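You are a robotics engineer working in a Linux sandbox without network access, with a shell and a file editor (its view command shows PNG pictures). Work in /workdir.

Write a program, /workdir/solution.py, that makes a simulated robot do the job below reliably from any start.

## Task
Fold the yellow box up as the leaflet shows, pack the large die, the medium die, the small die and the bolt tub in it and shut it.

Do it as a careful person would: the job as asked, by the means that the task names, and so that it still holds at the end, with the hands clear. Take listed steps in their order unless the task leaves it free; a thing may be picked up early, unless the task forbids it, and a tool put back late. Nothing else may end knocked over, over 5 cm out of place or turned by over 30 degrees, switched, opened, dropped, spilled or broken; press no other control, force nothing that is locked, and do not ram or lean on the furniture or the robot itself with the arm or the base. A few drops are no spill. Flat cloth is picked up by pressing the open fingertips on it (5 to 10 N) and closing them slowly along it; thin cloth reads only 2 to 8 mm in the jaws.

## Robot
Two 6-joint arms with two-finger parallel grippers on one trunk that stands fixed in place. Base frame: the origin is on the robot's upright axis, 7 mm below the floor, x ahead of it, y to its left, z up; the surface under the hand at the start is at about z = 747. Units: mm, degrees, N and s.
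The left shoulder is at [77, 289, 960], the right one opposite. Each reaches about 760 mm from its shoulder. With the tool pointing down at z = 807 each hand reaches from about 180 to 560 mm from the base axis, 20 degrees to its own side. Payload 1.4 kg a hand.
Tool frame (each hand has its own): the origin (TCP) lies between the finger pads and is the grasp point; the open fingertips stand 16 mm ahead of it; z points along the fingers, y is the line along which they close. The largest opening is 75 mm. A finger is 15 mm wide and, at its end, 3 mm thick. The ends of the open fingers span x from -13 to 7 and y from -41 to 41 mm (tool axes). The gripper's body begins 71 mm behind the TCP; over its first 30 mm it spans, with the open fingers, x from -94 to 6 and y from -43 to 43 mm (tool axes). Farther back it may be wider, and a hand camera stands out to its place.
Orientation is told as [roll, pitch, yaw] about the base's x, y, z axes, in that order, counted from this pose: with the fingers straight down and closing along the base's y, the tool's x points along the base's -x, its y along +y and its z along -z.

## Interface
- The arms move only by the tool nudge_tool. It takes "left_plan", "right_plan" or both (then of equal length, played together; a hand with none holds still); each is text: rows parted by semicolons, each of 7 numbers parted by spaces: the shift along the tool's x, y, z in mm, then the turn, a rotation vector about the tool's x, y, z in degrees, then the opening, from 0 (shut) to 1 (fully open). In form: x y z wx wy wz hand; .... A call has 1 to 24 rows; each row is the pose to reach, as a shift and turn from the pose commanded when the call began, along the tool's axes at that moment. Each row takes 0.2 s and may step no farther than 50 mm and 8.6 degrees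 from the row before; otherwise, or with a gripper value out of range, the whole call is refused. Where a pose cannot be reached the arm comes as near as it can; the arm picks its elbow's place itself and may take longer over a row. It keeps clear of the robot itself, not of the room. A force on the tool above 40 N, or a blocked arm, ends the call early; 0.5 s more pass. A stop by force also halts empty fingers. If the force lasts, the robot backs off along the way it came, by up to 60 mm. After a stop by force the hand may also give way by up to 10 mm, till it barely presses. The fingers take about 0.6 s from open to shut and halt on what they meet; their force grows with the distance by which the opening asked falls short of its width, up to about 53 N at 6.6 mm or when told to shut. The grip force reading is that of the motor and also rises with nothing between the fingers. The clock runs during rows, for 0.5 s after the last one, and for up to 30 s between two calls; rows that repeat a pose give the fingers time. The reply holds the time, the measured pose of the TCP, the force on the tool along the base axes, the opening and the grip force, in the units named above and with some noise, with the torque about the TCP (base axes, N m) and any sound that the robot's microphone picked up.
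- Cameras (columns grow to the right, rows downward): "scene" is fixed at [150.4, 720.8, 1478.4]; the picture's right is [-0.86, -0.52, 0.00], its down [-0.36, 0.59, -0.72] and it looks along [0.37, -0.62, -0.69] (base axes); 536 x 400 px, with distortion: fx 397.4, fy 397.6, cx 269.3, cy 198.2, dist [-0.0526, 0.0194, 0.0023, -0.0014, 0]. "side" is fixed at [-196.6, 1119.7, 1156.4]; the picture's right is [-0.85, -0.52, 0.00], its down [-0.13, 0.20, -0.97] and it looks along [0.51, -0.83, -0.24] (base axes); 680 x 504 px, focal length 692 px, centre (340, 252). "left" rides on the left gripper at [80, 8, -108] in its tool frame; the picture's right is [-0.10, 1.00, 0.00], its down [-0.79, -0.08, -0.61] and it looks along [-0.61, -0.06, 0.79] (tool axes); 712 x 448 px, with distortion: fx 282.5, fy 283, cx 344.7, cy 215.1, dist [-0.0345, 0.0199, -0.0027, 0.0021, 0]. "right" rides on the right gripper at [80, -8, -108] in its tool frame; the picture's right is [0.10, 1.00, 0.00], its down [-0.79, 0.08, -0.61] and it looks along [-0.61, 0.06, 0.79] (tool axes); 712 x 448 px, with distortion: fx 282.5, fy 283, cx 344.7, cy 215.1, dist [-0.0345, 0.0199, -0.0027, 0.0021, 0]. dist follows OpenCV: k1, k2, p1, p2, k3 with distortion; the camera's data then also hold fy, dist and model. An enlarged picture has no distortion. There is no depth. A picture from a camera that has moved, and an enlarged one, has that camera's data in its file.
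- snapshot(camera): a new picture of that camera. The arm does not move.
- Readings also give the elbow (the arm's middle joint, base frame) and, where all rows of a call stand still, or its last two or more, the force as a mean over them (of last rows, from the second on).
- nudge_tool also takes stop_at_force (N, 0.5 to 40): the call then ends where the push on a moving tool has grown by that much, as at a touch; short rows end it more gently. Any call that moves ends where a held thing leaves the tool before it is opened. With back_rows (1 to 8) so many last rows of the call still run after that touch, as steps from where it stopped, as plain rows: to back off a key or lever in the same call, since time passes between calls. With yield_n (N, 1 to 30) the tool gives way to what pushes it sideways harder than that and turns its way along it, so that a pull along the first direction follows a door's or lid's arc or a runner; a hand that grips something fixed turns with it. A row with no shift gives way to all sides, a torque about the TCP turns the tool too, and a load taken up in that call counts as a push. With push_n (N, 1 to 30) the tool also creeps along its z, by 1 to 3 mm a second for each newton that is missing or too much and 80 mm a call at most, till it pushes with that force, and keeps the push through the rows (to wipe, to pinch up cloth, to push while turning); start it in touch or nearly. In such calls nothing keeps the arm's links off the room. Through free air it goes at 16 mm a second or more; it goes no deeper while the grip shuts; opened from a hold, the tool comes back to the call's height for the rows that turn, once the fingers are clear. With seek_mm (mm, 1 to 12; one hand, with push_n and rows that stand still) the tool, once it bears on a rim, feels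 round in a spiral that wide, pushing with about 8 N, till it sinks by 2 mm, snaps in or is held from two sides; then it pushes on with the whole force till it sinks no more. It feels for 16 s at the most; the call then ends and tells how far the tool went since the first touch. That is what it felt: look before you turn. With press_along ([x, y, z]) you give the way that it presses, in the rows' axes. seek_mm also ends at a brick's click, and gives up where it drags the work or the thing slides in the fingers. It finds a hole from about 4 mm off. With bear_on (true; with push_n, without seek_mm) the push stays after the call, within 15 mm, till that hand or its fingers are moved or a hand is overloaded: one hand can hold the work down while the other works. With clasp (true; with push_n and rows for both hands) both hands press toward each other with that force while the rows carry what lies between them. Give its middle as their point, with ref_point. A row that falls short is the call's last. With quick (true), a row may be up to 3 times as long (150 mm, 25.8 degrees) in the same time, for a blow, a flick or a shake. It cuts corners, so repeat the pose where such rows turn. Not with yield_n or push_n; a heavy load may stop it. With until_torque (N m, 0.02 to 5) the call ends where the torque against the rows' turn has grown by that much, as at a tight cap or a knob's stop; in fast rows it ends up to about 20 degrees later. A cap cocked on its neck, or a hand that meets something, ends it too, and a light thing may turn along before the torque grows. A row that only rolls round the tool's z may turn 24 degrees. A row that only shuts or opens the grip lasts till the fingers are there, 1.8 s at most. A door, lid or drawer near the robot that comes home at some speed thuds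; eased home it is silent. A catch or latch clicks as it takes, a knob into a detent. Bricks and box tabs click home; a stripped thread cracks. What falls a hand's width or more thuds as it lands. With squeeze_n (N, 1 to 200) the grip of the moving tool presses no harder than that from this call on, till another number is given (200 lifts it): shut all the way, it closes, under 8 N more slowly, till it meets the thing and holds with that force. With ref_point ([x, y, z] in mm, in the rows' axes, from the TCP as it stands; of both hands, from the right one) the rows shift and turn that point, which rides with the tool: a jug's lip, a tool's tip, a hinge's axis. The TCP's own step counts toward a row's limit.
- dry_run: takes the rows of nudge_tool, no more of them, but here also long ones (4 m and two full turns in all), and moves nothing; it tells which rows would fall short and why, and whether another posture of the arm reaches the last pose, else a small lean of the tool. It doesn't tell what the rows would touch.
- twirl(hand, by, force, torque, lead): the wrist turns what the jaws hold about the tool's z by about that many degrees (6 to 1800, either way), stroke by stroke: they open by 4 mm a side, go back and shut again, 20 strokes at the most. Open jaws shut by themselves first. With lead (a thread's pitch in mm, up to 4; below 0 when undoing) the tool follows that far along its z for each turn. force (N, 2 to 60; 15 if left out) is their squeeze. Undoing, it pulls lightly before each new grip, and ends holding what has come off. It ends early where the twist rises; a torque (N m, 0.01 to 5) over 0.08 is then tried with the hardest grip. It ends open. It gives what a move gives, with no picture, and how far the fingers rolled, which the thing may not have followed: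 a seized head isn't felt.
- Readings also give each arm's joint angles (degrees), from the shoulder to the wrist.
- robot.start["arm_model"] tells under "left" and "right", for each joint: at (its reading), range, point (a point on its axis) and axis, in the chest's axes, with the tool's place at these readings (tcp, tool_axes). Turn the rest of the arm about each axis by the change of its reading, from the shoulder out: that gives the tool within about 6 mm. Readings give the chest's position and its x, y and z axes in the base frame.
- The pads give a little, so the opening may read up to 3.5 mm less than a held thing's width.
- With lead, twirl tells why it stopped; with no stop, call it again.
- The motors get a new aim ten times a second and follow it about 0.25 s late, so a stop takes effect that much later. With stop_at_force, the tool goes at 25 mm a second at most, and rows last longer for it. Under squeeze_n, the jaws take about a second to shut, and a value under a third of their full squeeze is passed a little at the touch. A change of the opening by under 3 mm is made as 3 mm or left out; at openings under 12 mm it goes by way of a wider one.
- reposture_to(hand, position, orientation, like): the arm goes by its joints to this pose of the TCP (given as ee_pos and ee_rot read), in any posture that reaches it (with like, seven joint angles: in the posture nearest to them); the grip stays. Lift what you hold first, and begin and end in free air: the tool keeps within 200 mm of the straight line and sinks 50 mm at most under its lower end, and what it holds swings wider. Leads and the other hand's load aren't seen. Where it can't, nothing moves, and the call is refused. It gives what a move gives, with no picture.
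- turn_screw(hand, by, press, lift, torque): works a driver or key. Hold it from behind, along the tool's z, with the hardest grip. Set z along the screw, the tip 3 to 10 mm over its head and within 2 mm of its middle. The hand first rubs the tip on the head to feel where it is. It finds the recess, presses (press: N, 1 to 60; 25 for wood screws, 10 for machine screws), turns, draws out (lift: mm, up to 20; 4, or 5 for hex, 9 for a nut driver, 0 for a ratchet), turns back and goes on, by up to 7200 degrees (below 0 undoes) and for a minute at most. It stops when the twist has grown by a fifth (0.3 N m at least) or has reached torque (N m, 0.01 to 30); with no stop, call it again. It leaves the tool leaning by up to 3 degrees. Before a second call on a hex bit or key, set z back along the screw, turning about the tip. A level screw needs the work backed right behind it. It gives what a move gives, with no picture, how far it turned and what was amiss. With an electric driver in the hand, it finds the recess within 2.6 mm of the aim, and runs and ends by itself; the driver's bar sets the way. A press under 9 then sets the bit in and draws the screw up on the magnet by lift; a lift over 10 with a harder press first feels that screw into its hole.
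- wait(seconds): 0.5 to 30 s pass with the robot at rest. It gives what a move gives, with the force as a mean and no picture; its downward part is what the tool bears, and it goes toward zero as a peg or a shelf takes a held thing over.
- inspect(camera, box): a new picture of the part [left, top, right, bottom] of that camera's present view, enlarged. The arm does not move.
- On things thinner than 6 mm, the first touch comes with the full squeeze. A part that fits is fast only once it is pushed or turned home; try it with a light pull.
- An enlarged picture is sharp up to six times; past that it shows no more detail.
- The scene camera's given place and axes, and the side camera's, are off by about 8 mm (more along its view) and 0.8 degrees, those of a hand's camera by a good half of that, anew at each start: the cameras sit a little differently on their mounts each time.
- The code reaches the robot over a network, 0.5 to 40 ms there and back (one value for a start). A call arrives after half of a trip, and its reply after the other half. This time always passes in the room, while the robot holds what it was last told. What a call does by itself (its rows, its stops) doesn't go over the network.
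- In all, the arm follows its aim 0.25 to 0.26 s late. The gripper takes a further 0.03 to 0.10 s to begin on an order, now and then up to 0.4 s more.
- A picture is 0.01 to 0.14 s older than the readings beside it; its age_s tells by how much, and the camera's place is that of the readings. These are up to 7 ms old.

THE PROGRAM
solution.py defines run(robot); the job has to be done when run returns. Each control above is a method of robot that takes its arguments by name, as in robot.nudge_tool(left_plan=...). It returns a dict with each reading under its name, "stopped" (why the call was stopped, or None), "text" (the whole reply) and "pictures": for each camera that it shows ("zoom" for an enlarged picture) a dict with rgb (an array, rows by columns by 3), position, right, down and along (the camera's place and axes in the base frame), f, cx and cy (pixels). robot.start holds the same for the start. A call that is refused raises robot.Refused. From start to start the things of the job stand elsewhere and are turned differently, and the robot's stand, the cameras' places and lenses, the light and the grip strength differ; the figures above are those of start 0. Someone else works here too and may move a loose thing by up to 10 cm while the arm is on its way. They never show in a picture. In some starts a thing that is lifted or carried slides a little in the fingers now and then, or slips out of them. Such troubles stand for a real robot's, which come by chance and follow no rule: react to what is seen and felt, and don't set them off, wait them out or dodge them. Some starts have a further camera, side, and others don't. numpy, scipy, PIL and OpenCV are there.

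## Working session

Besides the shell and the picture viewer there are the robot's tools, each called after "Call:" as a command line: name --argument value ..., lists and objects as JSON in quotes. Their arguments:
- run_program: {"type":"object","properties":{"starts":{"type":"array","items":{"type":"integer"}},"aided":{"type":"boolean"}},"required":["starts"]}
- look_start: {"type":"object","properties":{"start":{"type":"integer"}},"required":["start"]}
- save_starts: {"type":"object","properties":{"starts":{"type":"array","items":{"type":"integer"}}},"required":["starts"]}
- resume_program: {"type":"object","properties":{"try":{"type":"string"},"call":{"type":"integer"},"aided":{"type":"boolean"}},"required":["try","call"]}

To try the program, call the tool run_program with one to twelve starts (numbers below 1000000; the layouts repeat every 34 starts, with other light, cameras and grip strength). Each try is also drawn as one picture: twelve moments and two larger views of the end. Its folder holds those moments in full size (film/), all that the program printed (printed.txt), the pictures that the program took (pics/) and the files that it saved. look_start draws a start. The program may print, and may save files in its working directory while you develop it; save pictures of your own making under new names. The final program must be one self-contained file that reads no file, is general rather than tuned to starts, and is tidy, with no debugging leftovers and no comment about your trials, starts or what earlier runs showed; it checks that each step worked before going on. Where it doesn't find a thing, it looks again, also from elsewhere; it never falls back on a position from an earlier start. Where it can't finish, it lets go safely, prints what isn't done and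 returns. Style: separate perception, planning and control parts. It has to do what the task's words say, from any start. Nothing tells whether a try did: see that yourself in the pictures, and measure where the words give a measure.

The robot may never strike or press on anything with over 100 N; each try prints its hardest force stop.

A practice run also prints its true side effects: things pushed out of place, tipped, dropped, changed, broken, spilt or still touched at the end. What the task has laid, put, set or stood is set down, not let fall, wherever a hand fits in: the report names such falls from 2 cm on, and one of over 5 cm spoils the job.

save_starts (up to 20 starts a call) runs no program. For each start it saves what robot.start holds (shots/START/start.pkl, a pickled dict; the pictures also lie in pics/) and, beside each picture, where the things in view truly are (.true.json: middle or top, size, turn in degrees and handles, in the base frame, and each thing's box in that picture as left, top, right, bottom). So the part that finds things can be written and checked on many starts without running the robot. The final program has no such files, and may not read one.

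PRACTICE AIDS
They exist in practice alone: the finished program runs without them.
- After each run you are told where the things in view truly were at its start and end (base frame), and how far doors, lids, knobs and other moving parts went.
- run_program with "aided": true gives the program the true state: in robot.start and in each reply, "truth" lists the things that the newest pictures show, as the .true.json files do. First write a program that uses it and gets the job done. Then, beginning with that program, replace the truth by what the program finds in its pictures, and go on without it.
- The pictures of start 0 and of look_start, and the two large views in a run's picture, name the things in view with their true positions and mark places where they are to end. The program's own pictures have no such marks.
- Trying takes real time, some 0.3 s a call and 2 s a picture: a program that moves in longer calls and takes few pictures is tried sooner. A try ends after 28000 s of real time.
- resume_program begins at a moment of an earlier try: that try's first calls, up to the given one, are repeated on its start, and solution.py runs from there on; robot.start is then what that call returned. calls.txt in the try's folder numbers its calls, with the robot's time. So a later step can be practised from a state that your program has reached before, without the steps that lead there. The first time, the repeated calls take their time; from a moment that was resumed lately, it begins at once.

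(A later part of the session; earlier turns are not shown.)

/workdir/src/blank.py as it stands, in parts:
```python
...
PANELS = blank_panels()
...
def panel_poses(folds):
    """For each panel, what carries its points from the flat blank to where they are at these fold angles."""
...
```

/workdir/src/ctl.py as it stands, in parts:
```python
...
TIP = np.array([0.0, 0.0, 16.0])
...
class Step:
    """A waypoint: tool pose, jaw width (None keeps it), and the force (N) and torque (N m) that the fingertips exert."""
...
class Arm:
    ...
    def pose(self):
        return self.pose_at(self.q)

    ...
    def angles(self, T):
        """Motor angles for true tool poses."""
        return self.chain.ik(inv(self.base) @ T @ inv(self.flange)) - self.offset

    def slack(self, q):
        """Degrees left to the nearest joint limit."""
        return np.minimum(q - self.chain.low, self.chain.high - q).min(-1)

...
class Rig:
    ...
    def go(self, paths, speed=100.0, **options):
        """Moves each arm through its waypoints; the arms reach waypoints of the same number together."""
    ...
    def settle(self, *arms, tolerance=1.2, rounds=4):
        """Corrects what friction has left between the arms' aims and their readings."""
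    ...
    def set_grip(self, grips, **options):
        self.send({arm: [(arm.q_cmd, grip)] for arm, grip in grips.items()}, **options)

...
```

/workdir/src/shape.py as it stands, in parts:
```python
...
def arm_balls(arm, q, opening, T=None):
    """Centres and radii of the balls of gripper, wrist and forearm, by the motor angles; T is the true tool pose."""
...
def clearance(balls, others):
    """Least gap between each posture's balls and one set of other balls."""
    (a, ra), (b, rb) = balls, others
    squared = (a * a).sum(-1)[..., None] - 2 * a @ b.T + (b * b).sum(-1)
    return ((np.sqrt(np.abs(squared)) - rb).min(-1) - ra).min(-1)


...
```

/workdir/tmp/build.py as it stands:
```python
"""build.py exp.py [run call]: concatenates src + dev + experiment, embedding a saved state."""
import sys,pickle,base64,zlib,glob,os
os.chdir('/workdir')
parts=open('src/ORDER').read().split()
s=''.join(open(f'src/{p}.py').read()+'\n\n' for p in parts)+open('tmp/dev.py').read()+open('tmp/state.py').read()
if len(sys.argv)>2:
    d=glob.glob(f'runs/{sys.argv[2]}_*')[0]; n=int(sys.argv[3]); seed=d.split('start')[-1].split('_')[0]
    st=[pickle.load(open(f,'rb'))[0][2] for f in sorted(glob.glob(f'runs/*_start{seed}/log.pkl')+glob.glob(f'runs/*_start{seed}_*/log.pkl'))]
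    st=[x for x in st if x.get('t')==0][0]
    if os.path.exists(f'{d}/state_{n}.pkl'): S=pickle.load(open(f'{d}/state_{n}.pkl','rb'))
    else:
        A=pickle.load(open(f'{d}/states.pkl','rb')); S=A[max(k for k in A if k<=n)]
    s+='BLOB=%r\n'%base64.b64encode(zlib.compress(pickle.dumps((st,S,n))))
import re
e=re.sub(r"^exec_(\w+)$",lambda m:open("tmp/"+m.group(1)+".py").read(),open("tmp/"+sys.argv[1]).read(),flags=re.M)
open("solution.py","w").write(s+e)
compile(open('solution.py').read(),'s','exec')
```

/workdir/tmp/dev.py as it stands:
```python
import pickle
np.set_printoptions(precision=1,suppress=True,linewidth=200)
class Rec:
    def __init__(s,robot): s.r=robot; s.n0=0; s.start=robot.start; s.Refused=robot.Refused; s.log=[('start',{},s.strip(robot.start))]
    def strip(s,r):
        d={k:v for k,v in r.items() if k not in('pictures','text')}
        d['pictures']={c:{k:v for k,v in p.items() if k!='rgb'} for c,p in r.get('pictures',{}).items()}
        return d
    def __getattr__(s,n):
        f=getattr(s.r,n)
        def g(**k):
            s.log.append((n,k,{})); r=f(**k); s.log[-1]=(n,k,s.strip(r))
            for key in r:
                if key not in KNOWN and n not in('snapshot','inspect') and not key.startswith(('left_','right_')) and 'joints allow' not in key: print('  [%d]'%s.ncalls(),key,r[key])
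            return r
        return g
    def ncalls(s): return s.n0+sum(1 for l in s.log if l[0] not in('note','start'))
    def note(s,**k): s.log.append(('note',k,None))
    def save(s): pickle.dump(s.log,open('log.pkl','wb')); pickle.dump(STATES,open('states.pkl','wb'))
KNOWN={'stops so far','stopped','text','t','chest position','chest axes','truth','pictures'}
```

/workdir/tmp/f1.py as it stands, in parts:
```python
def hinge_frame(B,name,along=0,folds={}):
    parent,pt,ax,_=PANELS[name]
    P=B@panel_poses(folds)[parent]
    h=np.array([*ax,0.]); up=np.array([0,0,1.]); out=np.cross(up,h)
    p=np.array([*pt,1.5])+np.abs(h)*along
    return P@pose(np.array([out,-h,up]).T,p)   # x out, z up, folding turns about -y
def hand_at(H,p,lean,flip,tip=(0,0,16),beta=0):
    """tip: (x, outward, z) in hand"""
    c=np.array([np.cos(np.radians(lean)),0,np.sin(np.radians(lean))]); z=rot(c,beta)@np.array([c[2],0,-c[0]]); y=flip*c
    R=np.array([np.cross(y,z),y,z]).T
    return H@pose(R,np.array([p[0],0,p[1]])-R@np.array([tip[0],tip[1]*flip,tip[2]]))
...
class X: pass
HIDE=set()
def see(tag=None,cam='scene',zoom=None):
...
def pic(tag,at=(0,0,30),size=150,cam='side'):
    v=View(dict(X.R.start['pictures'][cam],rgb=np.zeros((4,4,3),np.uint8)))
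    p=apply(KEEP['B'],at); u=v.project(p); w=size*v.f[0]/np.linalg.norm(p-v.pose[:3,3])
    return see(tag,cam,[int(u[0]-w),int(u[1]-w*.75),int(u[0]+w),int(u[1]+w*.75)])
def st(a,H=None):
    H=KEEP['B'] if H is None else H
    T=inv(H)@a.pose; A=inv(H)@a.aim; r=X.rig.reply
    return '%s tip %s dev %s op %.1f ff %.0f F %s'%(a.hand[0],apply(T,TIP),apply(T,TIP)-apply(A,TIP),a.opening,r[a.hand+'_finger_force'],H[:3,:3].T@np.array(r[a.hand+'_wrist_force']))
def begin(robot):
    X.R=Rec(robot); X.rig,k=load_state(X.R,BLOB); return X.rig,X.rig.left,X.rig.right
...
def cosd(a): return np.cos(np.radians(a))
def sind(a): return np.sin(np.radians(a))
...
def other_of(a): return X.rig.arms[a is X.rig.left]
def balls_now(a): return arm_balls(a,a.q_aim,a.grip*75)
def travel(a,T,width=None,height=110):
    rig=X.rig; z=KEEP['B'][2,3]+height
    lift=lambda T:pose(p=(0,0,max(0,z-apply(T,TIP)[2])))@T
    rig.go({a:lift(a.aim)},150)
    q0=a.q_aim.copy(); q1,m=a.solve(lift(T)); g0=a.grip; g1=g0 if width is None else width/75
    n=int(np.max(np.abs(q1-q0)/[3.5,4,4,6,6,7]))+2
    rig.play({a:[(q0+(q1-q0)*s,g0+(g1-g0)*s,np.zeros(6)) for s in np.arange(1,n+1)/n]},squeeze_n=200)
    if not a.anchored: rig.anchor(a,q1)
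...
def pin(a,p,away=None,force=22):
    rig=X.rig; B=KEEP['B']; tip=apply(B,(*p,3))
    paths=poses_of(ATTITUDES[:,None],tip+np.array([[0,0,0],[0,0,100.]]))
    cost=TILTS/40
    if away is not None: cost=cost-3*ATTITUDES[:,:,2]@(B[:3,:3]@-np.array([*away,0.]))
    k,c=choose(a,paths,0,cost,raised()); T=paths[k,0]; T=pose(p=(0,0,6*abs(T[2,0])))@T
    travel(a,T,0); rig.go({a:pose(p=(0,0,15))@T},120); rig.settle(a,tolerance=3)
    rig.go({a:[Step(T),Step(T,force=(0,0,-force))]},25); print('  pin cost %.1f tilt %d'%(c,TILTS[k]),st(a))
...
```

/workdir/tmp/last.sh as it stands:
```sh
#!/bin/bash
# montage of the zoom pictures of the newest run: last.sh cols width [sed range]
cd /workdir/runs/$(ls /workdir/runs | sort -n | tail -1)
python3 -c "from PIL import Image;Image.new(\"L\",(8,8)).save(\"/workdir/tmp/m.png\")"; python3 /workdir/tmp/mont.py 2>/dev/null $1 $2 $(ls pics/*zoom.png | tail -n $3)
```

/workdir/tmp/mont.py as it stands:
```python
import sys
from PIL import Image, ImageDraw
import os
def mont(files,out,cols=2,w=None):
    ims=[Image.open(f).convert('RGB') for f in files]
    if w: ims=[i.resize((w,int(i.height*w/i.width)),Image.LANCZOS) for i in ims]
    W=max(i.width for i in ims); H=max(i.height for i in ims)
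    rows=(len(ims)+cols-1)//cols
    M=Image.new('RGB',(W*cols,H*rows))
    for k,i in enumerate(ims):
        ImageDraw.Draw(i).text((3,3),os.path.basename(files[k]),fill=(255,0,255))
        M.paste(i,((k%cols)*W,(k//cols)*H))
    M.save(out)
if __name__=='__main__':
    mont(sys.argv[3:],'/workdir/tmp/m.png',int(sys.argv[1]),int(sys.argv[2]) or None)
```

View /workdir/tmp/m.png

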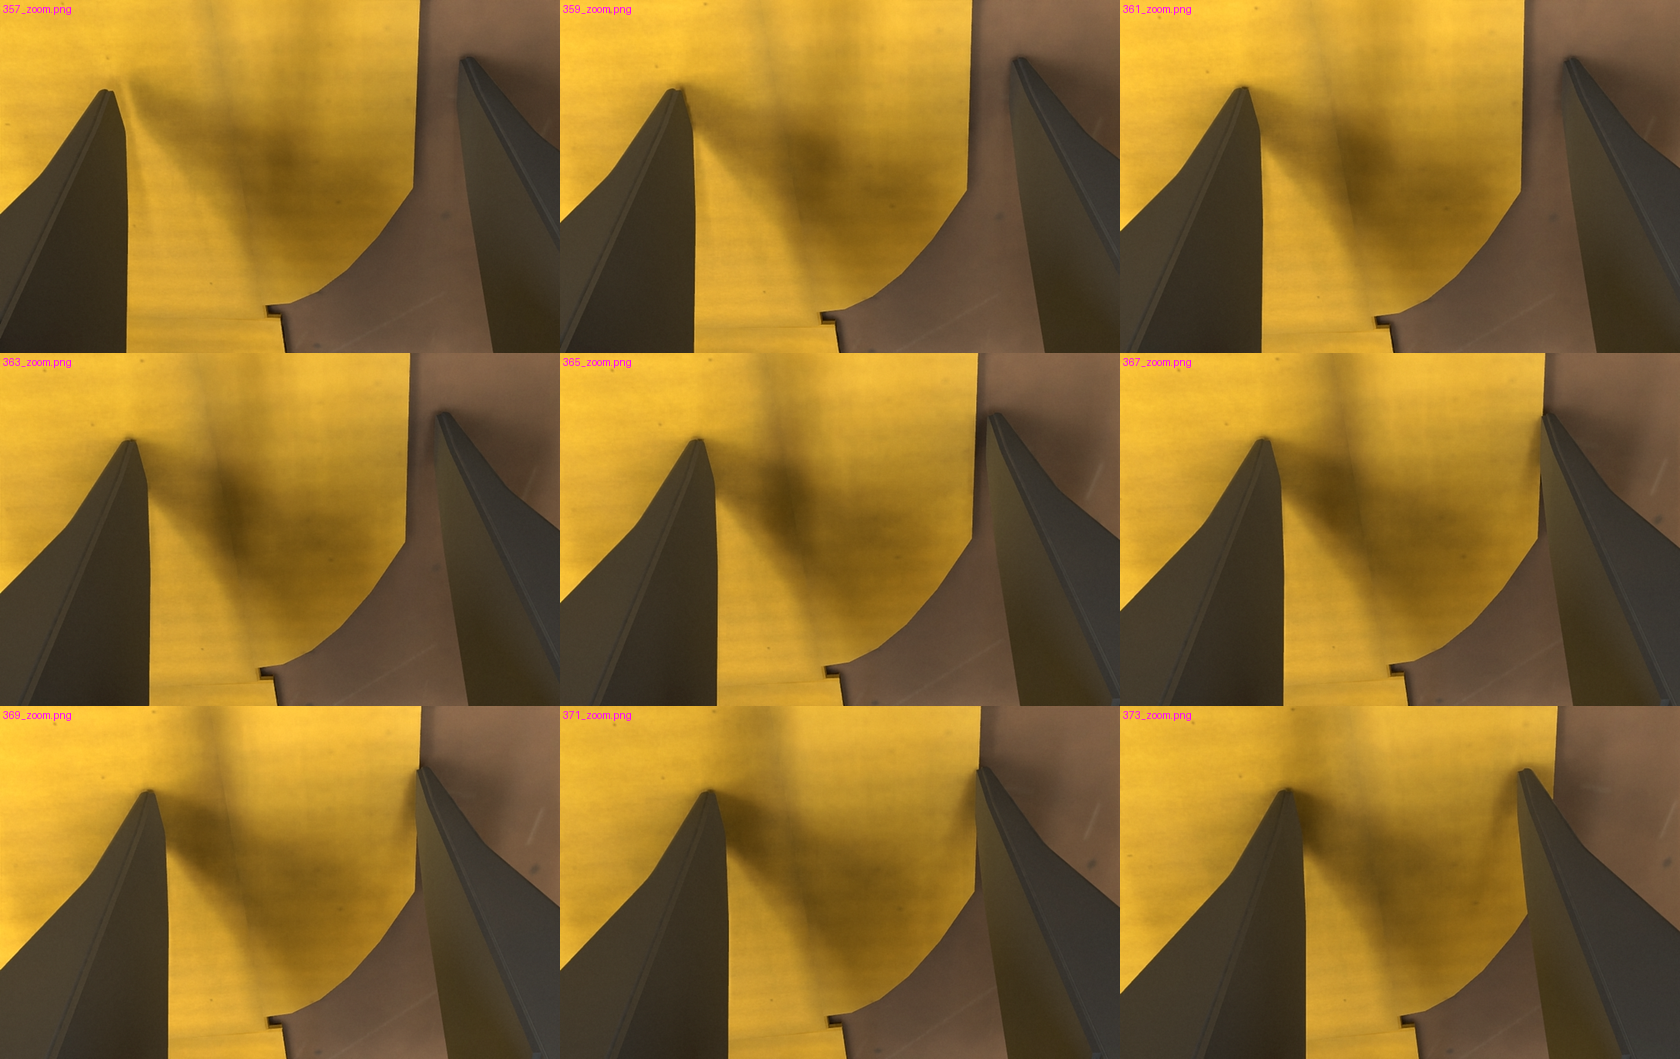

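```bash
cd /workdir && cat >> tmp/f1.py <<'EOF'

def pinch2(a,name,L,along,f,roll=30,press=24,squeeze=12,beta=0,w=None):
    rig=X.rig; H=hinge_frame(KEEP['B'],name,along); zb=6*abs(sind(beta)); w=w or min(72,L+26)
    def P(x,z,lean,w,side,down=0,width=None,at=None,**k):
        return Step(hand_at(H,(x,z+zb),lean,f,(0,side*w/2,16),beta),w if width is None else width,force=(0,0,-down),at=np.array([0,f*(side if at is None else at)*w/2,16]),**k)
    def centre():
        r=rig.reply; F=H[:3,:3].T@r[a.hand+'_wrist_force']; return (H[:3,1]@r[a.hand+'_torque']*1000+16*F[0])/max(F[2],8)/a.opening
    lean=-7; x=L+7
    travel(a,P(x,0,lean,w,1).T,w)
    rig.go({a:P(x,8,lean,w,1)},100); rig.settle(a,tolerance=2,rounds=2)
    rig.go({a:[P(x,-1.5,lean,w,1),P(x,-1.5,lean,w,1,press)]},25); log=['%.2f'%(centre()+.5)]
    x-=w; lean=-4.5; held=False
    for k in range(24):
        rig.go({a:[P(x,1.5,lean,w,-1,press,at=0)]},100,squeeze_n=squeeze); share=centre()+.5; log.append('%.1f/%.0f:%.2f'%(lean,a.opening,share))
        if rig.reply[a.hand+'_finger_force']>squeeze*.7 and a.opening>w+2: held=True; break
        lean+=np.clip(2*(.6-share),-1,1)
        if .3<share<.85: lean+=np.degrees(3/w-3/(w-3.2)); w-=3.2
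        if w<L-3: break
    print('  ',*log); w=a.opening; see('  closed '+st(a,H))
    rig.go({a:[P(x,1.5,lean+3,w,-1,press,width=w-8),P(x,1.5,roll,w,-1,press,width=w-10)]},60); see('  rolled '+st(a,H))
    rig.go({a:P(x,1.5,roll/2,w,-1,press/3,width=w-8)},80); rig.go({a:[P(x,1.5,roll/2,w+k,-1) for k in (5,10,15)]+[P(x,25,0,w+15,-1)]},80,squeeze_n=200); see('  lifted')
def sweep2(a,name,L,along,f,goal,lean=35,beta=0,press=24):
    rig=X.rig; B,F=KEEP['B'],KEEP['F']; H=hinge_frame(B,name,along,F); phi=F[name]
    d=min(L+5,75-L*cosd(phi)-9)
    def width(phi,l):
        if phi<=90+l: return d*cosd(l)+L*cosd(phi-l)+1.5
        return d*cosd(l)-(d*sind(l)*sind(phi-90-l)-1.5)/cosd(phi-90-l)
    def P(l,w,z=1.5,force=press,**k): return Step(hand_at(H,(-d,z+6*abs(sind(beta))),l,f,(0,-w/2,16),beta),w,force=(0,0,-force),at=np.array([0,-f*w/2,16]),**k)
    l0=np.clip(np.degrees((L*sind(phi)-18)/75),0,12)
    travel(a,P(l0,75).T,75,70); rig.go({a:P(l0,75,L*sind(phi)+8,0)},150,squeeze_n=200); rig.settle(a,tolerance=2)
    rig.go({a:[P(l0,75,10,0),P(l0,75,1.5,0,speed=25),P(l0,75,speed=25)]},70); print('  pinned d=%.0f'%d,st(a,H))
    top=min(goal,90+lean)
    path=[P(l,min(75,width(p,l))) for p,l in zip(np.linspace(phi,top,9),np.linspace(l0,lean,9))]
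    if goal>top: path+=[P(lean,max(0,width(p,lean)-1)) for p in np.linspace(top,min(goal,160),5)[1:]]
    if goal>160: path+=[P(20,18),P(8,18),P(4,18)]
    rig.go({a:path},60); pic('  swept '+st(a,H),at=(0,200,20),size=170)
    rig.go({a:path[::-2]+[P(l0,75,1.5,0),P(l0,75,L+15,0)]},80); see('  done')
EOF
cat > tmp/e17.py <<'EOF'
exec_f1
def run(robot):
    rig,L,a=begin(robot)
    try:
        B,F=see('start'); HIDE.update(n for n in F if 'wing' not in n and n not in('flap','lid','back'))
        pinch2(L,'far_wing',40.1,200,1)
        sweep2(L,'far_wing',40.1,200,1,120)
        sweep2(L,'far_wing',40.1,200,1,180)
        sweep2(L,'near_wing',40.1,200,-1,120)
        sweep2(L,'near_wing',40.1,200,-1,180)
        sweep2(L,'flap',40,0,1,120)
    finally: X.R.save()
EOF
python3 tmp/build.py e17.py 077 319
```

```text
(no output)
```

Call:
resume_program --try "077_start10" --call 319 --aided true

```text
start 10: the program crashed; ended at 624 s after 79 calls; force stops 1, the hardest at 40 N; side effects: die box left dust is still touched; picture: runs/079_start10/film.png
truly, at the start (base frame, mm): yellow box middle [433.0, 79.0, 733.0], turned 8.0 degrees; large die middle [606.0, -165.0, 748.0], turned -45.0 degrees; yellow box inside top [433.0, 81.0, 734.0], turned 8.0 degrees; medium die middle [403.0, -212.0, 746.0], turned 47.0 degrees; small die middle [490.0, -215.0, 745.0], turned 85.0 degrees; bolt tub middle [366.0, -135.0, 747.0], turned 47.0 degrees; yellow box left side middle [324.0, 64.0, 733.0], turned to 0.0 degrees (shut 90.0, open 0.0); yellow box left front ear middle [337.0, -32.0, 733.0], turned to -0.0 degrees (shut 90.0, open 0.0); yellow box left back ear middle [311.0, 159.0, 733.0], turned to 0.0 degrees (shut 90.0, open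 0.0); yellow box front wall middle [446.0, -15.0, 733.0], turned to -0.0 degrees (shut 90.0, open 0.0); yellow box wall top middle [450.0, -43.0, 733.0], turned to -0.0 degrees (shut 90.0, open 0.0); yellow box back wall middle [420.0, 174.0, 733.0], turned to -0.0 degrees (shut 90.0, open 0.0); yellow box inner wall middle [454.0, -69.0, 733.0], turned to 0.0 degrees (shut 90.0, open 0.0); yellow box left lid wing middle [309.0, 253.0, 733.0], turned to 0.0 degrees (shut 90.0, open 0.0); yellow box lid middle [408.0, 264.0, 733.0], turned to -0.0 degrees (shut 90.0, open 0.0); yellow box right side middle [543.0, 94.0, 733.0], turned to 0.0 degrees (shut 90.0, open 0.0)
truly, at the end (base frame, mm): yellow box middle [416.0, 95.0, 733.0], turned 6.0 degrees; large die middle [606.0, -165.0, 748.0], turned -45.0 degrees; medium die middle [403.0, -212.0, 746.0], turned 47.0 degrees; small die middle [490.0, -215.0, 745.0], turned 85.0 degrees; bolt tub middle [366.0, -136.0, 747.0], turned 45.0 degrees; yellow box left lid wing middle [308.0, 274.0, 749.0], turned to 61.8 degrees (shut 90.0, open 0.0); yellow box lid middle [398.0, 280.0, 733.0], turned to 0.0 degrees (shut 90.0, open 0.0); yellow box left back ear middle [323.0, 181.0, 757.0], turned to 3.9 degrees (shut 90.0, open 0.0); yellow box lid flap middle [390.0, 365.0, 738.0], turned to 14.9 degrees (shut 90.0, open 0.0); yellow box back wall middle [407.0, 190.0, 733.0], turned to -0.0 degrees (shut 90.0, open 0.0); yellow box right lid wing middle [498.0, 293.0, 733.0], turned to 0.2 degrees (shut 90.0, open 0.0); yellow box right back ear middle [470.0, 175.0, 757.0], turned to 76.2 degrees (shut 90.0, open 0.0); yellow box left side middle [330.0, 86.0, 757.0], turned to 89.3 degrees (shut 90.0, open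 0.0); yellow box right side middle [503.0, 103.0, 757.0], turned to 89.2 degrees (shut 90.0, open 0.0); yellow box inner wall middle [423.0, 30.0, 757.0], turned to 89.9 degrees (shut 90.0, open 0.0); yellow box wall top middle [423.0, 27.0, 781.0], turned to 89.2 degrees (shut 90.0, open 0.0)
truly, parts that move: yellow box left side turns from 90 (shut) to 0 (open) degrees: 0 at the start, 0 to 89.3 on the way, 89.3 at the end; yellow box left front ear turns from 90 (shut) to 0 (open) degrees: -0 at the start, -0 to -0 on the way, -0 at the end; yellow box left back ear turns from 90 (shut) to 0 (open) degrees: 0 at the start, 0 to 4.2 on the way, 3.9 at the end; yellow box front wall turns from 90 (shut) to 0 (open) degrees: -0 at the start, -0 to -0 on the way, -0 at the end; yellow box wall top turns from 90 (shut) to 0 (open) degrees: -0 at the start, -0 to 89.3 on the way, 89.2 at the end; yellow box back wall turns from 90 (shut) to 0 (open) degrees: -0 at the start, -0.1 to -0 on the way, -0 at the end; yellow box inner wall turns from 90 (shut) to 0 (open) degrees: 0 at the start, 0 to 89.9 on the way, 89.9 at the end; yellow box left lid wing turns from 90 (shut) to 0 (open) degrees: 0 at the start, 0 to 75.4 on the way, 61.8 at the end
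 [-6.2 -0.1 -5. ] op 53.3 ff 0 F [ 2.3 -1.2 18.9] #353 box 396 97 yaw 10.3 tilt 0 flap=15 nw=24
  lifted #356 box 396 98 yaw 10.6 tilt 0 flap=15 nw=24
  pinned d=26 l tip [11.5 -0.2 -1.5] dev [-0.1 -0.2 -3. ] op 74.7 ff 0 F [ 1.1 -1.8 26.2]
  swept l tip [-25.2   2.2   2.1] dev [-10.    2.2  -6.9] op 25.2 ff 0 F [-3.  -2.2 29. ] #363 box 396 98 yaw 10.6 tilt 0 flap=15 nw=24
  done #366 box 396 98 yaw 10.6 tilt 0 flap=15 nw=24
  pinned d=26 l tip [11.4 -2.5 -1.7] dev [-0.2 -2.5 -3.2] op 74.4 ff 0 F [ 1.1 -0.3 26.8]
  swept l tip [-17.2   0.2  -0.4] dev [-0.3  0.2 -2.6] op 18.5 ff 0 F [-2.  -1.6 24.5] #375 box 396 98 yaw 10.6 tilt 0 flap=15 nw=24
  done #378 box 396 98 yaw 10.6 tilt 0 flap=15 nw=24
  pinned d=29 l tip [18.2 -3.9 -2.1] dev [10.  -3.9 -3.6] op 73.6 ff 0 F [ 0.6  1.8 27.9]
  swept l tip [ 2.7 -0.9 13.7] dev [20.1 -0.9  3.9] op 31.8 ff 17 F [ 4.4  1.7 21.3] #386 box 400 94 yaw 8.6 tilt 0 flap=15 nw=61
  done #388 box 401 94 yaw 8.3 tilt 0 flap=15 nw=30
  pinned d=31 l tip [18.2 -3.5 -1.3] dev [11.8 -3.5 -3.7] op 74.7 ff 0 F [ 1.   1.2 28.3]
  swept l tip [12.3 -2.3 11.8] dev [34.4 -2.3  9.7] op 20.4 ff 16 F [ 1.5  4.7 30.5] #397 box 406 91 yaw 6.2 tilt 0 flap=15 nw=48
  [398] stopped in row 13 (left hand) the force on the tool passed its limit at 40 N (the readings are from after the stop); the commanded pose is now the measured one
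Traceback (most recent call last):
  File "solution.py", line 1089, in run
    sweep2(L,'near_wing',40.1,200,-1,180)
    ~~~~~~^^^^^^^^^^^^^^^^^^^^^^^^^^^^^^^
  File "solution.py", line 1079, in sweep2
    rig.go({a:path[::-2]+[P(l0,75,1.5,0),P(l0,75,L+15,0)]},80); see('  done')
    ~~~~~~^^^^^^^^^^^^^^^^^^^^^^^^^^^^^^^^^^^^^^^^^^^^^^^^^^^^
  File "solution.py", line 622, in go
    return self.play(targets, **options)
           ~~~~~~~~~^^^^^^^^^^^^^^^^^^^^
  File "solution.py", line 632, in play
    return self.send(rows, **options)
           ~~~~~~~~~^^^^^^^^^^^^^^^^^
  File "solution.py", line 735, in _send2
    r=_send(self,*a,**k)
  File "solution.py", line 597, in send
    raise Unreachable(stopped + str(short))
<run_path>.Unreachable: stopped in row 13 (left hand): the force on the tool passed its limit at 40 N (the readings are from after the stop); the commanded pose is now the measured one[]
```

```bash
cd /workdir && head -5 runs/079_start10/printed.txt; bash tmp/last.sh 2 600 2
```

```text
start #320 box 395 97 yaw 10.2 tilt 0 flap=15 inner=90 nw=24 top=89 front=89 nfe=90 nbe=4 ns=89 fs=89 fbe=76 ffe=90
   0.07 -4.5/66:0.09 -3.5/66:0.08 -2.5/66:0.84 -3.1/62:-0.07 -2.1/62:1.13 -3.1/62:-0.05 -2.1/62:1.18 -3.1/62:0.00 -2.1/62:1.15 -3.1/62:-0.02 -2.1/62:1.15 -3.1/62:0.08 -2.1/62:1.20 -3.1/62:-0.03 -2.1/62:1.15 -3.1/62:-0.02 -2.1/62:1.13 -3.1/62:0.16 -2.2/62:1.17 -3.2/62:-0.07 -2.2/62:1.13 -3.2/62:-0.11 -2.2/62:1.21 -3.2/62:-0.07
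  closed l tip [14.5  0.3 -3. ] dev [ 2.1  0.3 -2.8] op 62.5 ff 0 F [-3.9  1.2 24.5] #351 box 396 97 yaw 10.3 tilt 0 flap=15 nw=24
  rolled l tip [ 1.9 -0.1 12.1] dev [-6.2 -0.1 -5. ] op 53.3 ff 0 F [ 2.3 -1.2 18.9] #353 box 396 97 yaw 10.3 tilt 0 flap=15 nw=24
  lifted #356 box 396 98 yaw 10.6 tilt 0 flap=15 nw=24
```

View /workdir/tmp/m.png

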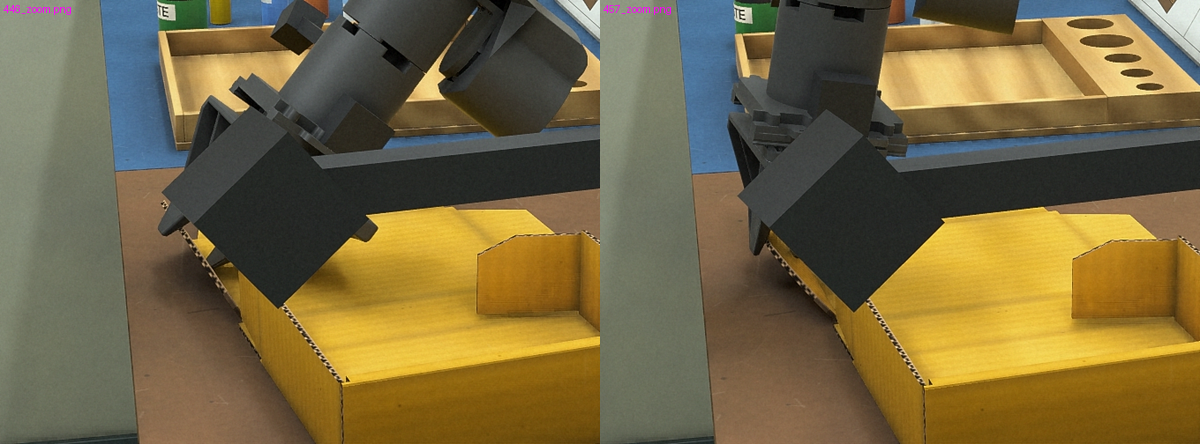

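```bash
cd /workdir && cat >> tmp/f1.py <<'EOF'

def bend(a,name,L,along,f,goal=180,lean=35,beta=0,press=24,squeeze=13):
    rig=X.rig; B,F=KEEP['B'],KEEP['F']; H=hinge_frame(B,name,along); phi=F.get(name,0); zb=6*abs(sind(beta))
    flat=L*sind(phi)<4; edge=L*cosd(phi)+1.5
    d=min(20 if flat else L+5,75-edge-8); w=min(75,d+edge+(7 if flat else 12))
    def P(l,w,z=1.5,down=press,width=None,at=-1,**k):
        return Step(hand_at(H,(-d,z+zb),l,f,(0,-w/2,16),beta),w if width is None else width,force=(0,0,-down),at=np.array([0,f*at*w/2,16]),**k)
    def share():
        r=rig.reply; F=H[:3,:3].T@r[a.hand+'_wrist_force']; return .5+(H[:3,1]@r[a.hand+'_torque']*1000+16*F[0])/max(F[2],8)/a.opening
    def width(phi,l):
        if phi<=90+l: return d*cosd(l)+L*cosd(phi-l)+1.5
        return d*cosd(l)-(d*sind(l)*sind(phi-90-l)-1.5)/cosd(phi-90-l)
    l=-7 if flat else np.interp(phi,[5,20,60,90],[-1,1,2,15]); z=w*sind(7)-1.5 if flat else -1
    travel(a,P(l,w).T,w,70); rig.go({a:P(l,w,z+max(10,L*sind(phi)+5),0)},120); rig.settle(a,tolerance=2,rounds=2)
    rig.go({a:[P(l,w,z+8,0),P(l,w,z-1,0,speed=25),P(l,w,z,at=1 if flat else -1,speed=25)]},70); log=['%.2f'%share()]
    if flat:
        for l in np.arange(-5,2,.7):
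            rig.go({a:P(l,w,at=0)}); log.append('%.1f:%.2f'%(l,share()))
            if share()>.4: break
    print('  d=%.0f'%d,*log,st(a,H))
    rig.go({a:[P(l-.3,w-k,width=max(0,d+edge-14),at=-.3) for k in (2,4,6,7,7,7)]},squeeze_n=squeeze); w0=a.opening; see('  closed %.2f '%share()+st(a,H))
    s=max(1.5,L*sind(phi-l)-d*sind(l)); path=[]; least=max(0,width(min(goal,160),lean))
    for m in np.linspace(l,lean,8)[1:]:
        k=(s+d*sind(m))/L; wm=max(least,width(m+np.degrees(np.arcsin(k)) if k<.85 else m+90,m)); path.append(P(m,wm,width=max(least,wm-10)))
    rig.go({a:path},60); see('  rolled '+st(a,H))
    if k>.7:
        rig.go({a:[P(lean,v) for v in np.linspace(wm,least,6)[1:]]},60); see('  swept '+st(a,H))
        if goal>160 and a.opening<least+5: rig.go({a:[P(20,18),P(6,18,at=0)]},60); see('  pressed '+st(a,H)); rig.go({a:P(25,18)},80); lean=25
    rig.go({a:[P(lean,v,down=press*(1-t),width=v+3) for v,t in zip(np.linspace(a.opening,72,6),np.linspace(0,1,6))]+[P(lean,75,20,0),P(0,75,L+15,0)]},90,squeeze_n=200); see('  done')
EOF
cat > tmp/e17.py <<'EOF'
exec_f1
def run(robot):
    rig,L,a=begin(robot)
    try:
        B,F=see('start'); HIDE.update(n for n in F if 'wing' not in n and n not in('flap','lid','back'))
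        for name,along,f in (('far_wing',200,1),('near_wing',200,-1)):
            for k in range(4):
                if KEEP['F'][name]<88: bend(L,name,40.1,along,f)
        bend(L,'flap',40,0,1)
    finally: X.R.save()
EOF
python3 tmp/build.py e17.py 077 319
```

```text
(no output)
```

Call:
resume_program --try "077_start10" --call 319 --aided true

```text
start 10: the program ran to its end; ended at 702 s after 127 calls; force stops 0; side effects: none; picture: runs/080_start10/film.png
truly, at the start (base frame, mm): yellow box middle [433.0, 79.0, 733.0], turned 8.0 degrees; large die middle [606.0, -165.0, 748.0], turned -45.0 degrees; yellow box inside top [433.0, 81.0, 734.0], turned 8.0 degrees; medium die middle [403.0, -212.0, 746.0], turned 47.0 degrees; small die middle [490.0, -215.0, 745.0], turned 85.0 degrees; bolt tub middle [366.0, -135.0, 747.0], turned 47.0 degrees; yellow box left side middle [324.0, 64.0, 733.0], turned to 0.0 degrees (shut 90.0, open 0.0); yellow box left front ear middle [337.0, -32.0, 733.0], turned to -0.0 degrees (shut 90.0, open 0.0); yellow box left back ear middle [311.0, 159.0, 733.0], turned to 0.0 degrees (shut 90.0, open 0.0); yellow box front wall middle [446.0, -15.0, 733.0], turned to -0.0 degrees (shut 90.0, open 0.0); yellow box wall top middle [450.0, -43.0, 733.0], turned to -0.0 degrees (shut 90.0, open 0.0); yellow box back wall middle [420.0, 174.0, 733.0], turned to -0.0 degrees (shut 90.0, open 0.0); yellow box inner wall middle [454.0, -69.0, 733.0], turned to 0.0 degrees (shut 90.0, open 0.0); yellow box left lid wing middle [309.0, 253.0, 733.0], turned to 0.0 degrees (shut 90.0, open 0.0); yellow box lid middle [408.0, 264.0, 733.0], turned to -0.0 degrees (shut 90.0, open 0.0); yellow box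 right side middle [543.0, 94.0, 733.0], turned to 0.0 degrees (shut 90.0, open 0.0)
truly, at the end (base frame, mm): yellow box middle [402.0, 99.0, 733.0], turned 12.0 degrees; large die middle [606.0, -165.0, 748.0], turned -45.0 degrees; medium die middle [403.0, -212.0, 746.0], turned 47.0 degrees; small die middle [490.0, -215.0, 745.0], turned 85.0 degrees; bolt tub middle [366.0, -136.0, 747.0], turned 45.0 degrees; yellow box lid flap middle [347.0, 362.0, 744.0], turned to 35.7 degrees (shut 90.0, open 0.0); yellow box lid middle [364.0, 281.0, 733.0], turned to 0.0 degrees (shut 90.0, open 0.0); yellow box right lid wing middle [442.0, 300.0, 751.0], turned to 96.6 degrees (shut 90.0, open 0.0); yellow box left lid wing middle [286.0, 268.0, 751.0], turned to 98.6 degrees (shut 90.0, open 0.0); yellow box back wall middle [382.0, 192.0, 733.0], turned to -0.0 degrees (shut 90.0, open 0.0); yellow box left back ear middle [299.0, 175.0, 757.0], turned to 4.0 degrees (shut 90.0, open 0.0); yellow box right back ear middle [446.0, 184.0, 757.0], turned to 76.3 degrees (shut 90.0, open 0.0); yellow box right side middle [487.0, 116.0, 757.0], turned to 89.2 degrees (shut 90.0, open 0.0); yellow box left side middle [317.0, 81.0, 757.0], turned to 89.3 degrees (shut 90.0, open 0.0); caddy middle [451.0, 637.0, 744.0], turned -90.0 degrees; yellow box inner wall middle [415.0, 35.0, 757.0], turned to 89.9 degrees (shut 90.0, open 0.0)
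truly, parts that move: yellow box left side turns from 90 (shut) to 0 (open) degrees: 0 at the start, 0 to 89.3 on the way, 89.3 at the end; yellow box left front ear turns from 90 (shut) to 0 (open) degrees: -0 at the start, -0 to -0 on the way, -0 at the end; yellow box left back ear turns from 90 (shut) to 0 (open) degrees: 0 at the start, 0 to 4.2 on the way, 4 at the end; yellow box front wall turns from 90 (shut) to 0 (open) degrees: -0 at the start, -0 to -0 on the way, -0 at the end; yellow box wall top turns from 90 (shut) to 0 (open) degrees: -0 at the start, -0 to 89.3 on the way, 89.2 at the end; yellow box back wall turns from 90 (shut) to 0 (open) degrees: -0 at the start, -0.1 to -0 on the way, -0 at the end; yellow box inner wall turns from 90 (shut) to 0 (open) degrees: 0 at the start, 0 to 89.9 on the way, 89.9 at the end; yellow box left lid wing turns from 90 (shut) to 0 (open) degrees: 0 at the start, 0 to 172 on the way, 98.6 at the end
-3.2  1.1] dev [ 6.7 -3.2  1.4] op 74.7 ff 0 F [-1.4  2.9 23.4]
  closed 0.97 l tip [ 7.9 -2.1  0.3] dev [ 2.7 -2.1 -1.7] op 65.1 ff 10 F [ 3.3  1.6 26.3] #392 box 393 95 yaw 11.8 tilt 0 flap=15 nw=25 fw=98
  rolled l tip [ 2.5 -1.7 13. ] dev [10.9 -1.7 -2.8] op 40.7 ff 4 F [ 3.3  0.  20.1] #394 box 393 95 yaw 11.8 tilt 0 flap=15 nw=78 fw=98
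  swept l tip [12.1 -3.5 13.3] dev [35.3 -3.5  7.8] op 34.0 ff 16 F [ 6.6  2.2 21.2] #396 box 393 95 yaw 11.8 tilt 0 flap=15 nw=65 fw=98
  done #398 box 394 94 yaw 11.6 tilt 0 flap=15 nw=38 fw=98
  d=34 0.99 l tip [12.6 -2.5  1.5] dev [ 9.  -2.5  1.6] op 74.7 ff 0 F [-1.1  1.3 21.1]
  closed 0.99 l tip [-1.5 -1.8  0.9] dev [-1.6 -1.8 -1.3] op 53.3 ff 2 F [ 2.8  2.8 23.9] #406 box 393 94 yaw 11.6 tilt 0 flap=15 nw=58 fw=98
  rolled l tip [-21.9  -1.6   5.9] dev [ 0.1 -1.6 -4. ] op 19.2 ff 0 F [ 1.6  1.1 21.5] #408 box 393 94 yaw 11.6 tilt 0 flap=15 nw=140 fw=98
  swept l tip [-20.8  -2.    4.8] dev [ 6.6 -2.  -1.3] op 15.9 ff 0 F [ 0.6  0.9 22.2] #410 box 393 94 yaw 11.6 tilt 0 flap=15 nw=144 fw=98
  pressed l tip [-13.7  -1.2   6.4] dev [11.3 -1.2  3.9] op 18.1 ff 10 F [-4. -0. 25.] #412 box 393 94 yaw 11.6 tilt 0 flap=15 nw=138 fw=98
  [413] stopped in row 6 (left hand) the held thing left the tool; the commanded pose is now the measured one
  done #416 box 394 94 yaw 11.3 tilt 0 flap=15 nw=81 fw=98
  d=45 0.93 l tip [-11.5   0.3   6.3] dev [1.9 0.3 1. ] op 63.6 ff 0 F [ 0.4  1.3 22.3]
  closed 1.07 l tip [-23.2   0.3   3.7] dev [-6.4  0.3 -3.3] op 40.7 ff 5 F [ 3.2  1.1 23.5] #425 box 394 94 yaw 11.3 tilt 0 flap=15 nw=127 fw=98
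  rolled l tip [-33.2   0.3   8.4] dev [-3.8  0.3 -4.2] op 29.2 ff 0 F [ 1.8  1.4 22.2] #427 box 394 94 yaw 11.3 tilt 0 flap=15 nw=140 fw=98
  swept l tip [-36.5   0.1   5.6] dev [ 0.2  0.1 -1.8] op 19.6 ff 0 F [-0.1  1.4 22.3] #429 box 394 94 yaw 11.3 tilt 0 flap=15 nw=156 fw=98
  pressed l tip [-30.9   1.7   2.4] dev [ 5.2  1.7 -0.1] op 17.0 ff 1 F [-2.1 -0.1 21.6] #431 box 394 94 yaw 11.3 tilt 0 flap=15 nw=172 fw=98
  done #434 box 394 94 yaw 11.3 tilt 0 flap=15 nw=99 fw=98
  d=27 0.98 l tip [11.9  3.8 -0.4] dev [1.2 3.8 0.4] op 75.1 ff 0 F [-0.7 -1.  22. ]
  closed 0.98 l tip [ 5.8  3.8 -0.3] dev [-1.4  3.8 -1.8] op 68.1 ff 12 F [ 1.8 -1.7 15.1] #442 box 394 94 yaw 11.3 tilt 0 flap=15 nw=99 fw=98
  rolled l tip [-0.1  4.  14.6] dev [ 4.4  4.  -2.5] op 44.8 ff 4 F [ 1.6  3.5 20.7] #444 box 394 94 yaw 11.3 tilt 0 flap=74 nw=99 fw=98
  done #446 box 394 94 yaw 11.3 tilt 0 flap=36 nw=99 fw=97
```

```bash
cd /workdir && head -n -10 runs/080_start10/printed.txt | sed 's/tip \[[^]]*\]//; s/tilt 0//'
```

```text
start #320 box 395 97 yaw 10.2  flap=15 inner=90 nw=24 top=89 front=89 nfe=90 nbe=4 ns=89 fs=89 fbe=76 ffe=90
  d=20 0.05 -5.0:0.06 -4.3:0.03 -3.6:0.05 -2.9:0.14 -2.2:1.18 l  dev [-1.2 -0.7 -3.4] op 68.8 ff 0 F [ 6.3 -1.6 20.7]
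  closed 0.92 l  dev [-1.2 -1.  -2.3] op 56.2 ff 14 F [ 2.4 -1.8 21.2] #333 box 396 97 yaw 10.3  flap=15 nw=24
  rolled l  dev [-6.9  0.5 -5.9] op 44.0 ff 0 F [ 1.7 -0.2 20.4] #335 box 395 97 yaw 10.2  flap=15 nw=24 fw=11
  done #338 box 395 97 yaw 10.4  flap=15 nw=24 fw=11
  d=26 1.04 l  dev [-0.9 -2.1 -1.2] op 74.7 ff 0 F [ 2.6 -1.  23.9]
  closed 1.07 l  dev [-4.  -1.9 -3.5] op 61.8 ff 15 F [ 4.3 -2.  21.1] #346 box 395 97 yaw 10.4  flap=15 nw=24 fw=11
  rolled l  dev [-3.3 -0.9 -5.1] op 47.4 ff 0 F [ 2.4 -1.1 20.3] #348 box 395 96 yaw 10.8  flap=15 nw=24 fw=60
  done #351 box 394 96 yaw 11.0  flap=15 nw=24 fw=27
  d=30 1.03 l  dev [-2.7 -0.2 -0.4] op 74.7 ff 0 F [ 0.7 -1.7 24.2]
  closed 1.09 l  dev [-5.  -0.2 -3.6] op 65.9 ff 9 F [ 5.4 -1.1 20.6] #359 box 394 96 yaw 11.0  flap=15 nw=24 fw=28
  rolled l  dev [ 4.3  0.1 -4. ] op 21.5 ff 0 F [ 3.5 -0.5 20.1] #361 box 393 95 yaw 11.7  flap=15 nw=24 fw=112
  swept l  dev [ 6.8 -0.  -2.8] op 13.7 ff 0 F [ 6.7  1.3 18.1] #363 box 393 95 yaw 11.7  flap=15 nw=24 fw=117
  pressed l  dev [11.3  2.  -3.1] op 18.9 ff 0 F [-0.5 -0.8 24.7] #365 box 393 95 yaw 11.7  flap=15 nw=24 fw=84
  done #368 box 393 95 yaw 11.9  flap=15 nw=24 fw=62
  d=45 1.07 l  dev [-2.2 -0.4 -0.3] op 74.4 ff 0 F [ 1.8 -1.  22.1]
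  closed 1.16 l  dev [-10.3  -0.1  -3.7] op 52.2 ff 0 F [ 3.  -0.5 21.9] #376 box 393 95 yaw 11.9  flap=15 nw=24 fw=80
  rolled l  dev [-13.8   3.5  -9.3] op 27.4 ff 0 F [-5.  -0.5 30.7] #378 box 393 95 yaw 11.9  flap=15 nw=24 fw=143
  swept l  dev [-8.7  3.4 -6.1] op 20.0 ff 0 F [-2.5 -1.5 27.9] #380 box 393 95 yaw 11.9  flap=15 nw=24 fw=154
  pressed l  dev [-0.2  2.1 -2.5] op 17.4 ff 0 F [-3.3 -1.7 26. ] #382 box 393 95 yaw 11.9  flap=15 nw=24 fw=172
  done #385 box 393 95 yaw 11.9  flap=15 nw=24 fw=98
  d=29 0.97 l  dev [ 6.7 -3.2  1.4] op 74.7 ff 0 F [-1.4  2.9 23.4]
  closed 0.97 l  dev [ 2.7 -2.1 -1.7] op 65.1 ff 10 F [ 3.3  1.6 26.3] #392 box 393 95 yaw 11.8  flap=15 nw=25 fw=98
  rolled l  dev [10.9 -1.7 -2.8] op 40.7 ff 4 F [ 3.3  0.  20.1] #394 box 393 95 yaw 11.8  flap=15 nw=78 fw=98
  swept l  dev [35.3 -3.5  7.8] op 34.0 ff 16 F [ 6.6  2.2 21.2] #396 box 393 95 yaw 11.8  flap=15 nw=65 fw=98
  done #398 box 394 94 yaw 11.6  flap=15 nw=38 fw=98
  d=34 0.99 l  dev [ 9.  -2.5  1.6] op 74.7 ff 0 F [-1.1  1.3 21.1]
  closed 0.99 l  dev [-1.6 -1.8 -1.3] op 53.3 ff 2 F [ 2.8  2.8 23.9] #406 box 393 94 yaw 11.6  flap=15 nw=58 fw=98
  rolled l  dev [ 0.1 -1.6 -4. ] op 19.2 ff 0 F [ 1.6  1.1 21.5] #408 box 393 94 yaw 11.6  flap=15 nw=140 fw=98
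  swept l  dev [ 6.6 -2.  -1.3] op 15.9 ff 0 F [ 0.6  0.9 22.2] #410 box 393 94 yaw 11.6  flap=15 nw=144 fw=98
  pressed l  dev [11.3 -1.2  3.9] op 18.1 ff 10 F [-4. -0. 25.] #412 box 393 94 yaw 11.6  flap=15 nw=138 fw=98
  [413] stopped in row 6 (left hand) the held thing left the tool; the commanded pose is now the measured one
  done #416 box 394 94 yaw 11.3  flap=15 nw=81 fw=98
```

```bash
cd /workdir && cat >> tmp/f1.py <<'EOF'

def ear_pose(name,phi,f,h=28,r=43,side=None):
    B,F=KEEP['B'],KEEP['F']; s=PANELS[name][0]; sx=np.sign(PANELS[s][1][0]); sy=np.sign(PANELS[name][1][1])
    P=B@panel_poses({s:side or F[s],name:phi})[name]; z=np.array([-sx,0,0.]); x=np.array([0,f*sy,0.]); R=np.array([x,np.cross(z,x),z]).T
    return P@pose(R,np.array([sx*(86.5+h),sy*(68.1+r),1.5])-R@TIP)
def turn_ear(a,name,goal=168):
    rig=X.rig; F=KEEP['F']; phi=F.get(name,0); angles=np.linspace(phi,goal,17); best=(-1,); ob=balls_now(other_of(a))
    for f in(-1,1):
        T=np.array([ear_pose(name,p,f) for p in angles]); q=a.angles(T); ok=(a.slack(q)>5)&(clearance(arm_balls(a,q,20),ob)>40)
        n=len(ok) if ok.all() else ok.argmin(); print('  ear',f,n,q[[0,8,-1]][:,[2,5]].round().tolist(),clearance(arm_balls(a,q,20),ob).min().round())
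        if n>best[0]: best=(n,f,T[:n])
    n,f,T=best
    travel(a,T[0],30,80); rig.go({a:pose(p=(0,0,32))@T[0]},100); rig.settle(a,tolerance=2)
    rig.go({a:T[0]},50); rig.settle(a,tolerance=2,rounds=2); rig.set_grip({a:0},squeeze_n=20); see('  gripped '+st(a))
    rig.go({a:list(T[1:])},80); pic('  turned '+st(a),cam='scene')
    back=min(angles[n-1],.61*angles[n-1]+8); Ts=[ear_pose(name,p,f) for p in np.linspace(angles[n-1],back,6)]
    rig.go({a:Ts[1:]+[Step(Ts[-1],w) for w in(10,20,30)]+[pose(p=(0,0,40))@Ts[-1]]},80,squeeze_n=200); see('  done')
EOF
cat > tmp/e17.py <<'EOF'
exec_f1
def run(robot):
    rig,L,a=begin(robot)
    try:
        B,F=see('start'); HIDE.update(n for n in F if 'back' not in n and n not in('flap','lid'))
        pin(a,(0,-45),away=(0,-1),force=15)
        for n in('near_back_ear','far_back_ear'):
            for k in range(2):
                if KEEP['F'][n]<86: turn_ear(L,n)
        bend(L,'flap',40,0,1,goal=125)
    finally: X.R.save()
EOF
python3 tmp/build.py e17.py 080 446
```

```text
(no output)
```

Call:
resume_program --try "080_start10" --call 446 --aided true

```text
start 10: the program crashed; ended at 715 s after 8 calls; force stops 0; side effects: die box is still touched; picture: runs/081_start10/film.png
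truly, at the start (base frame, mm): yellow box middle [433.0, 79.0, 733.0], turned 8.0 degrees; large die middle [606.0, -165.0, 748.0], turned -45.0 degrees; yellow box inside top [433.0, 81.0, 734.0], turned 8.0 degrees; medium die middle [403.0, -212.0, 746.0], turned 47.0 degrees; small die middle [490.0, -215.0, 745.0], turned 85.0 degrees; bolt tub middle [366.0, -135.0, 747.0], turned 47.0 degrees; yellow box left side middle [324.0, 64.0, 733.0], turned to 0.0 degrees (shut 90.0, open 0.0); yellow box left front ear middle [337.0, -32.0, 733.0], turned to -0.0 degrees (shut 90.0, open 0.0); yellow box left back ear middle [311.0, 159.0, 733.0], turned to 0.0 degrees (shut 90.0, open 0.0); yellow box front wall middle [446.0, -15.0, 733.0], turned to -0.0 degrees (shut 90.0, open 0.0); yellow box wall top middle [450.0, -43.0, 733.0], turned to -0.0 degrees (shut 90.0, open 0.0); yellow box back wall middle [420.0, 174.0, 733.0], turned to -0.0 degrees (shut 90.0, open 0.0); yellow box inner wall middle [454.0, -69.0, 733.0], turned to 0.0 degrees (shut 90.0, open 0.0); yellow box left lid wing middle [309.0, 253.0, 733.0], turned to 0.0 degrees (shut 90.0, open 0.0); yellow box lid middle [408.0, 264.0, 733.0], turned to -0.0 degrees (shut 90.0, open 0.0); yellow box right side middle [543.0, 94.0, 733.0], turned to 0.0 degrees (shut 90.0, open 0.0)
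truly, at the end (base frame, mm): yellow box middle [402.0, 99.0, 733.0], turned 12.0 degrees; large die middle [606.0, -165.0, 748.0], turned -45.0 degrees; medium die middle [403.0, -212.0, 746.0], turned 47.0 degrees; small die middle [490.0, -215.0, 745.0], turned 85.0 degrees; bolt tub middle [366.0, -136.0, 747.0], turned 45.0 degrees; yellow box inner wall middle [415.0, 35.0, 757.0], turned to 89.9 degrees (shut 90.0, open 0.0); yellow box front wall middle [417.0, 28.0, 757.0], turned to 89.4 degrees (shut 90.0, open 0.0); yellow box wall top middle [416.0, 32.0, 781.0], turned to 89.2 degrees (shut 90.0, open 0.0); yellow box lid flap middle [347.0, 362.0, 744.0], turned to 35.7 degrees (shut 90.0, open 0.0); yellow box left side middle [317.0, 81.0, 757.0], turned to 89.3 degrees (shut 90.0, open 0.0); yellow box right side middle [487.0, 116.0, 757.0], turned to 89.2 degrees (shut 90.0, open 0.0); yellow box lid middle [364.0, 281.0, 733.0], turned to -0.0 degrees (shut 90.0, open 0.0); yellow box right lid wing middle [442.0, 300.0, 751.0], turned to 96.6 degrees (shut 90.0, open 0.0); yellow box left lid wing middle [286.0, 268.0, 751.0], turned to 98.6 degrees (shut 90.0, open 0.0); yellow box right back ear middle [446.0, 184.0, 757.0], turned to 76.3 degrees (shut 90.0, open 0.0); yellow box back wall middle [382.0, 192.0, 733.0], turned to 0.0 degrees (shut 90.0, open 0.0)
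truly, parts that move: yellow box left side turns from 90 (shut) to 0 (open) degrees: 0 at the start, 0 to 89.3 on the way, 89.3 at the end; yellow box left front ear turns from 90 (shut) to 0 (open) degrees: -0 at the start, -0 to -0 on the way, -0 at the end; yellow box left back ear turns from 90 (shut) to 0 (open) degrees: 0 at the start, 0 to 4.2 on the way, 4 at the end; yellow box front wall turns from 90 (shut) to 0 (open) degrees: -0 at the start, -0 to 89.4 on the way, 89.4 at the end; yellow box wall top turns from 90 (shut) to 0 (open) degrees: -0 at the start, -0 to 89.3 on the way, 89.2 at the end; yellow box back wall turns from 90 (shut) to 0 (open) degrees: -0 at the start, -0.1 to -0 on the way, 0 at the end; yellow box inner wall turns from 90 (shut) to 0 (open) degrees: 0 at the start, 0 to 89.9 on the way, 89.9 at the end; yellow box left lid wing turns from 90 (shut) to 0 (open) degrees: 0 at the start, 0 to 172 on the way, 98.6 at the end
start #447 box 394 94 yaw 11.3 tilt 0 flap=36 inner=90 nw=99 top=89 front=89 fw=97 nfe=90 nbe=4 ns=89 fs=89 fbe=76 ffe=90
  pin cost -0.1 tilt 10 r tip [ -7.9 -45.5  -3.2] dev [-7.9 -0.5 -7. ] op 0.0 ff 43 F [ 1.5  2.8 20.7]
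  ear -1 0 [[143.0, 116.0], [114.0, 39.0], [110.0, -24.0]] -82.0
  ear 1 0 [[130.0, -47.0], [131.0, -129.0], [131.0, 148.0]] -24.0
Traceback (most recent call last):
  File "solution.py", line 1134, in run
    if KEEP['F'][n]<86: turn_ear(L,n)
                        ~~~~~~~~^^^^^
  File "solution.py", line 1121, in turn_ear
    travel(a,T[0],30,80); rig.go({a:pose(p=(0,0,32))@T[0]},100); rig.settle(a,tolerance=2)
             ~^^^
IndexError: index 0 is out of bounds for axis 0 with size 0
```

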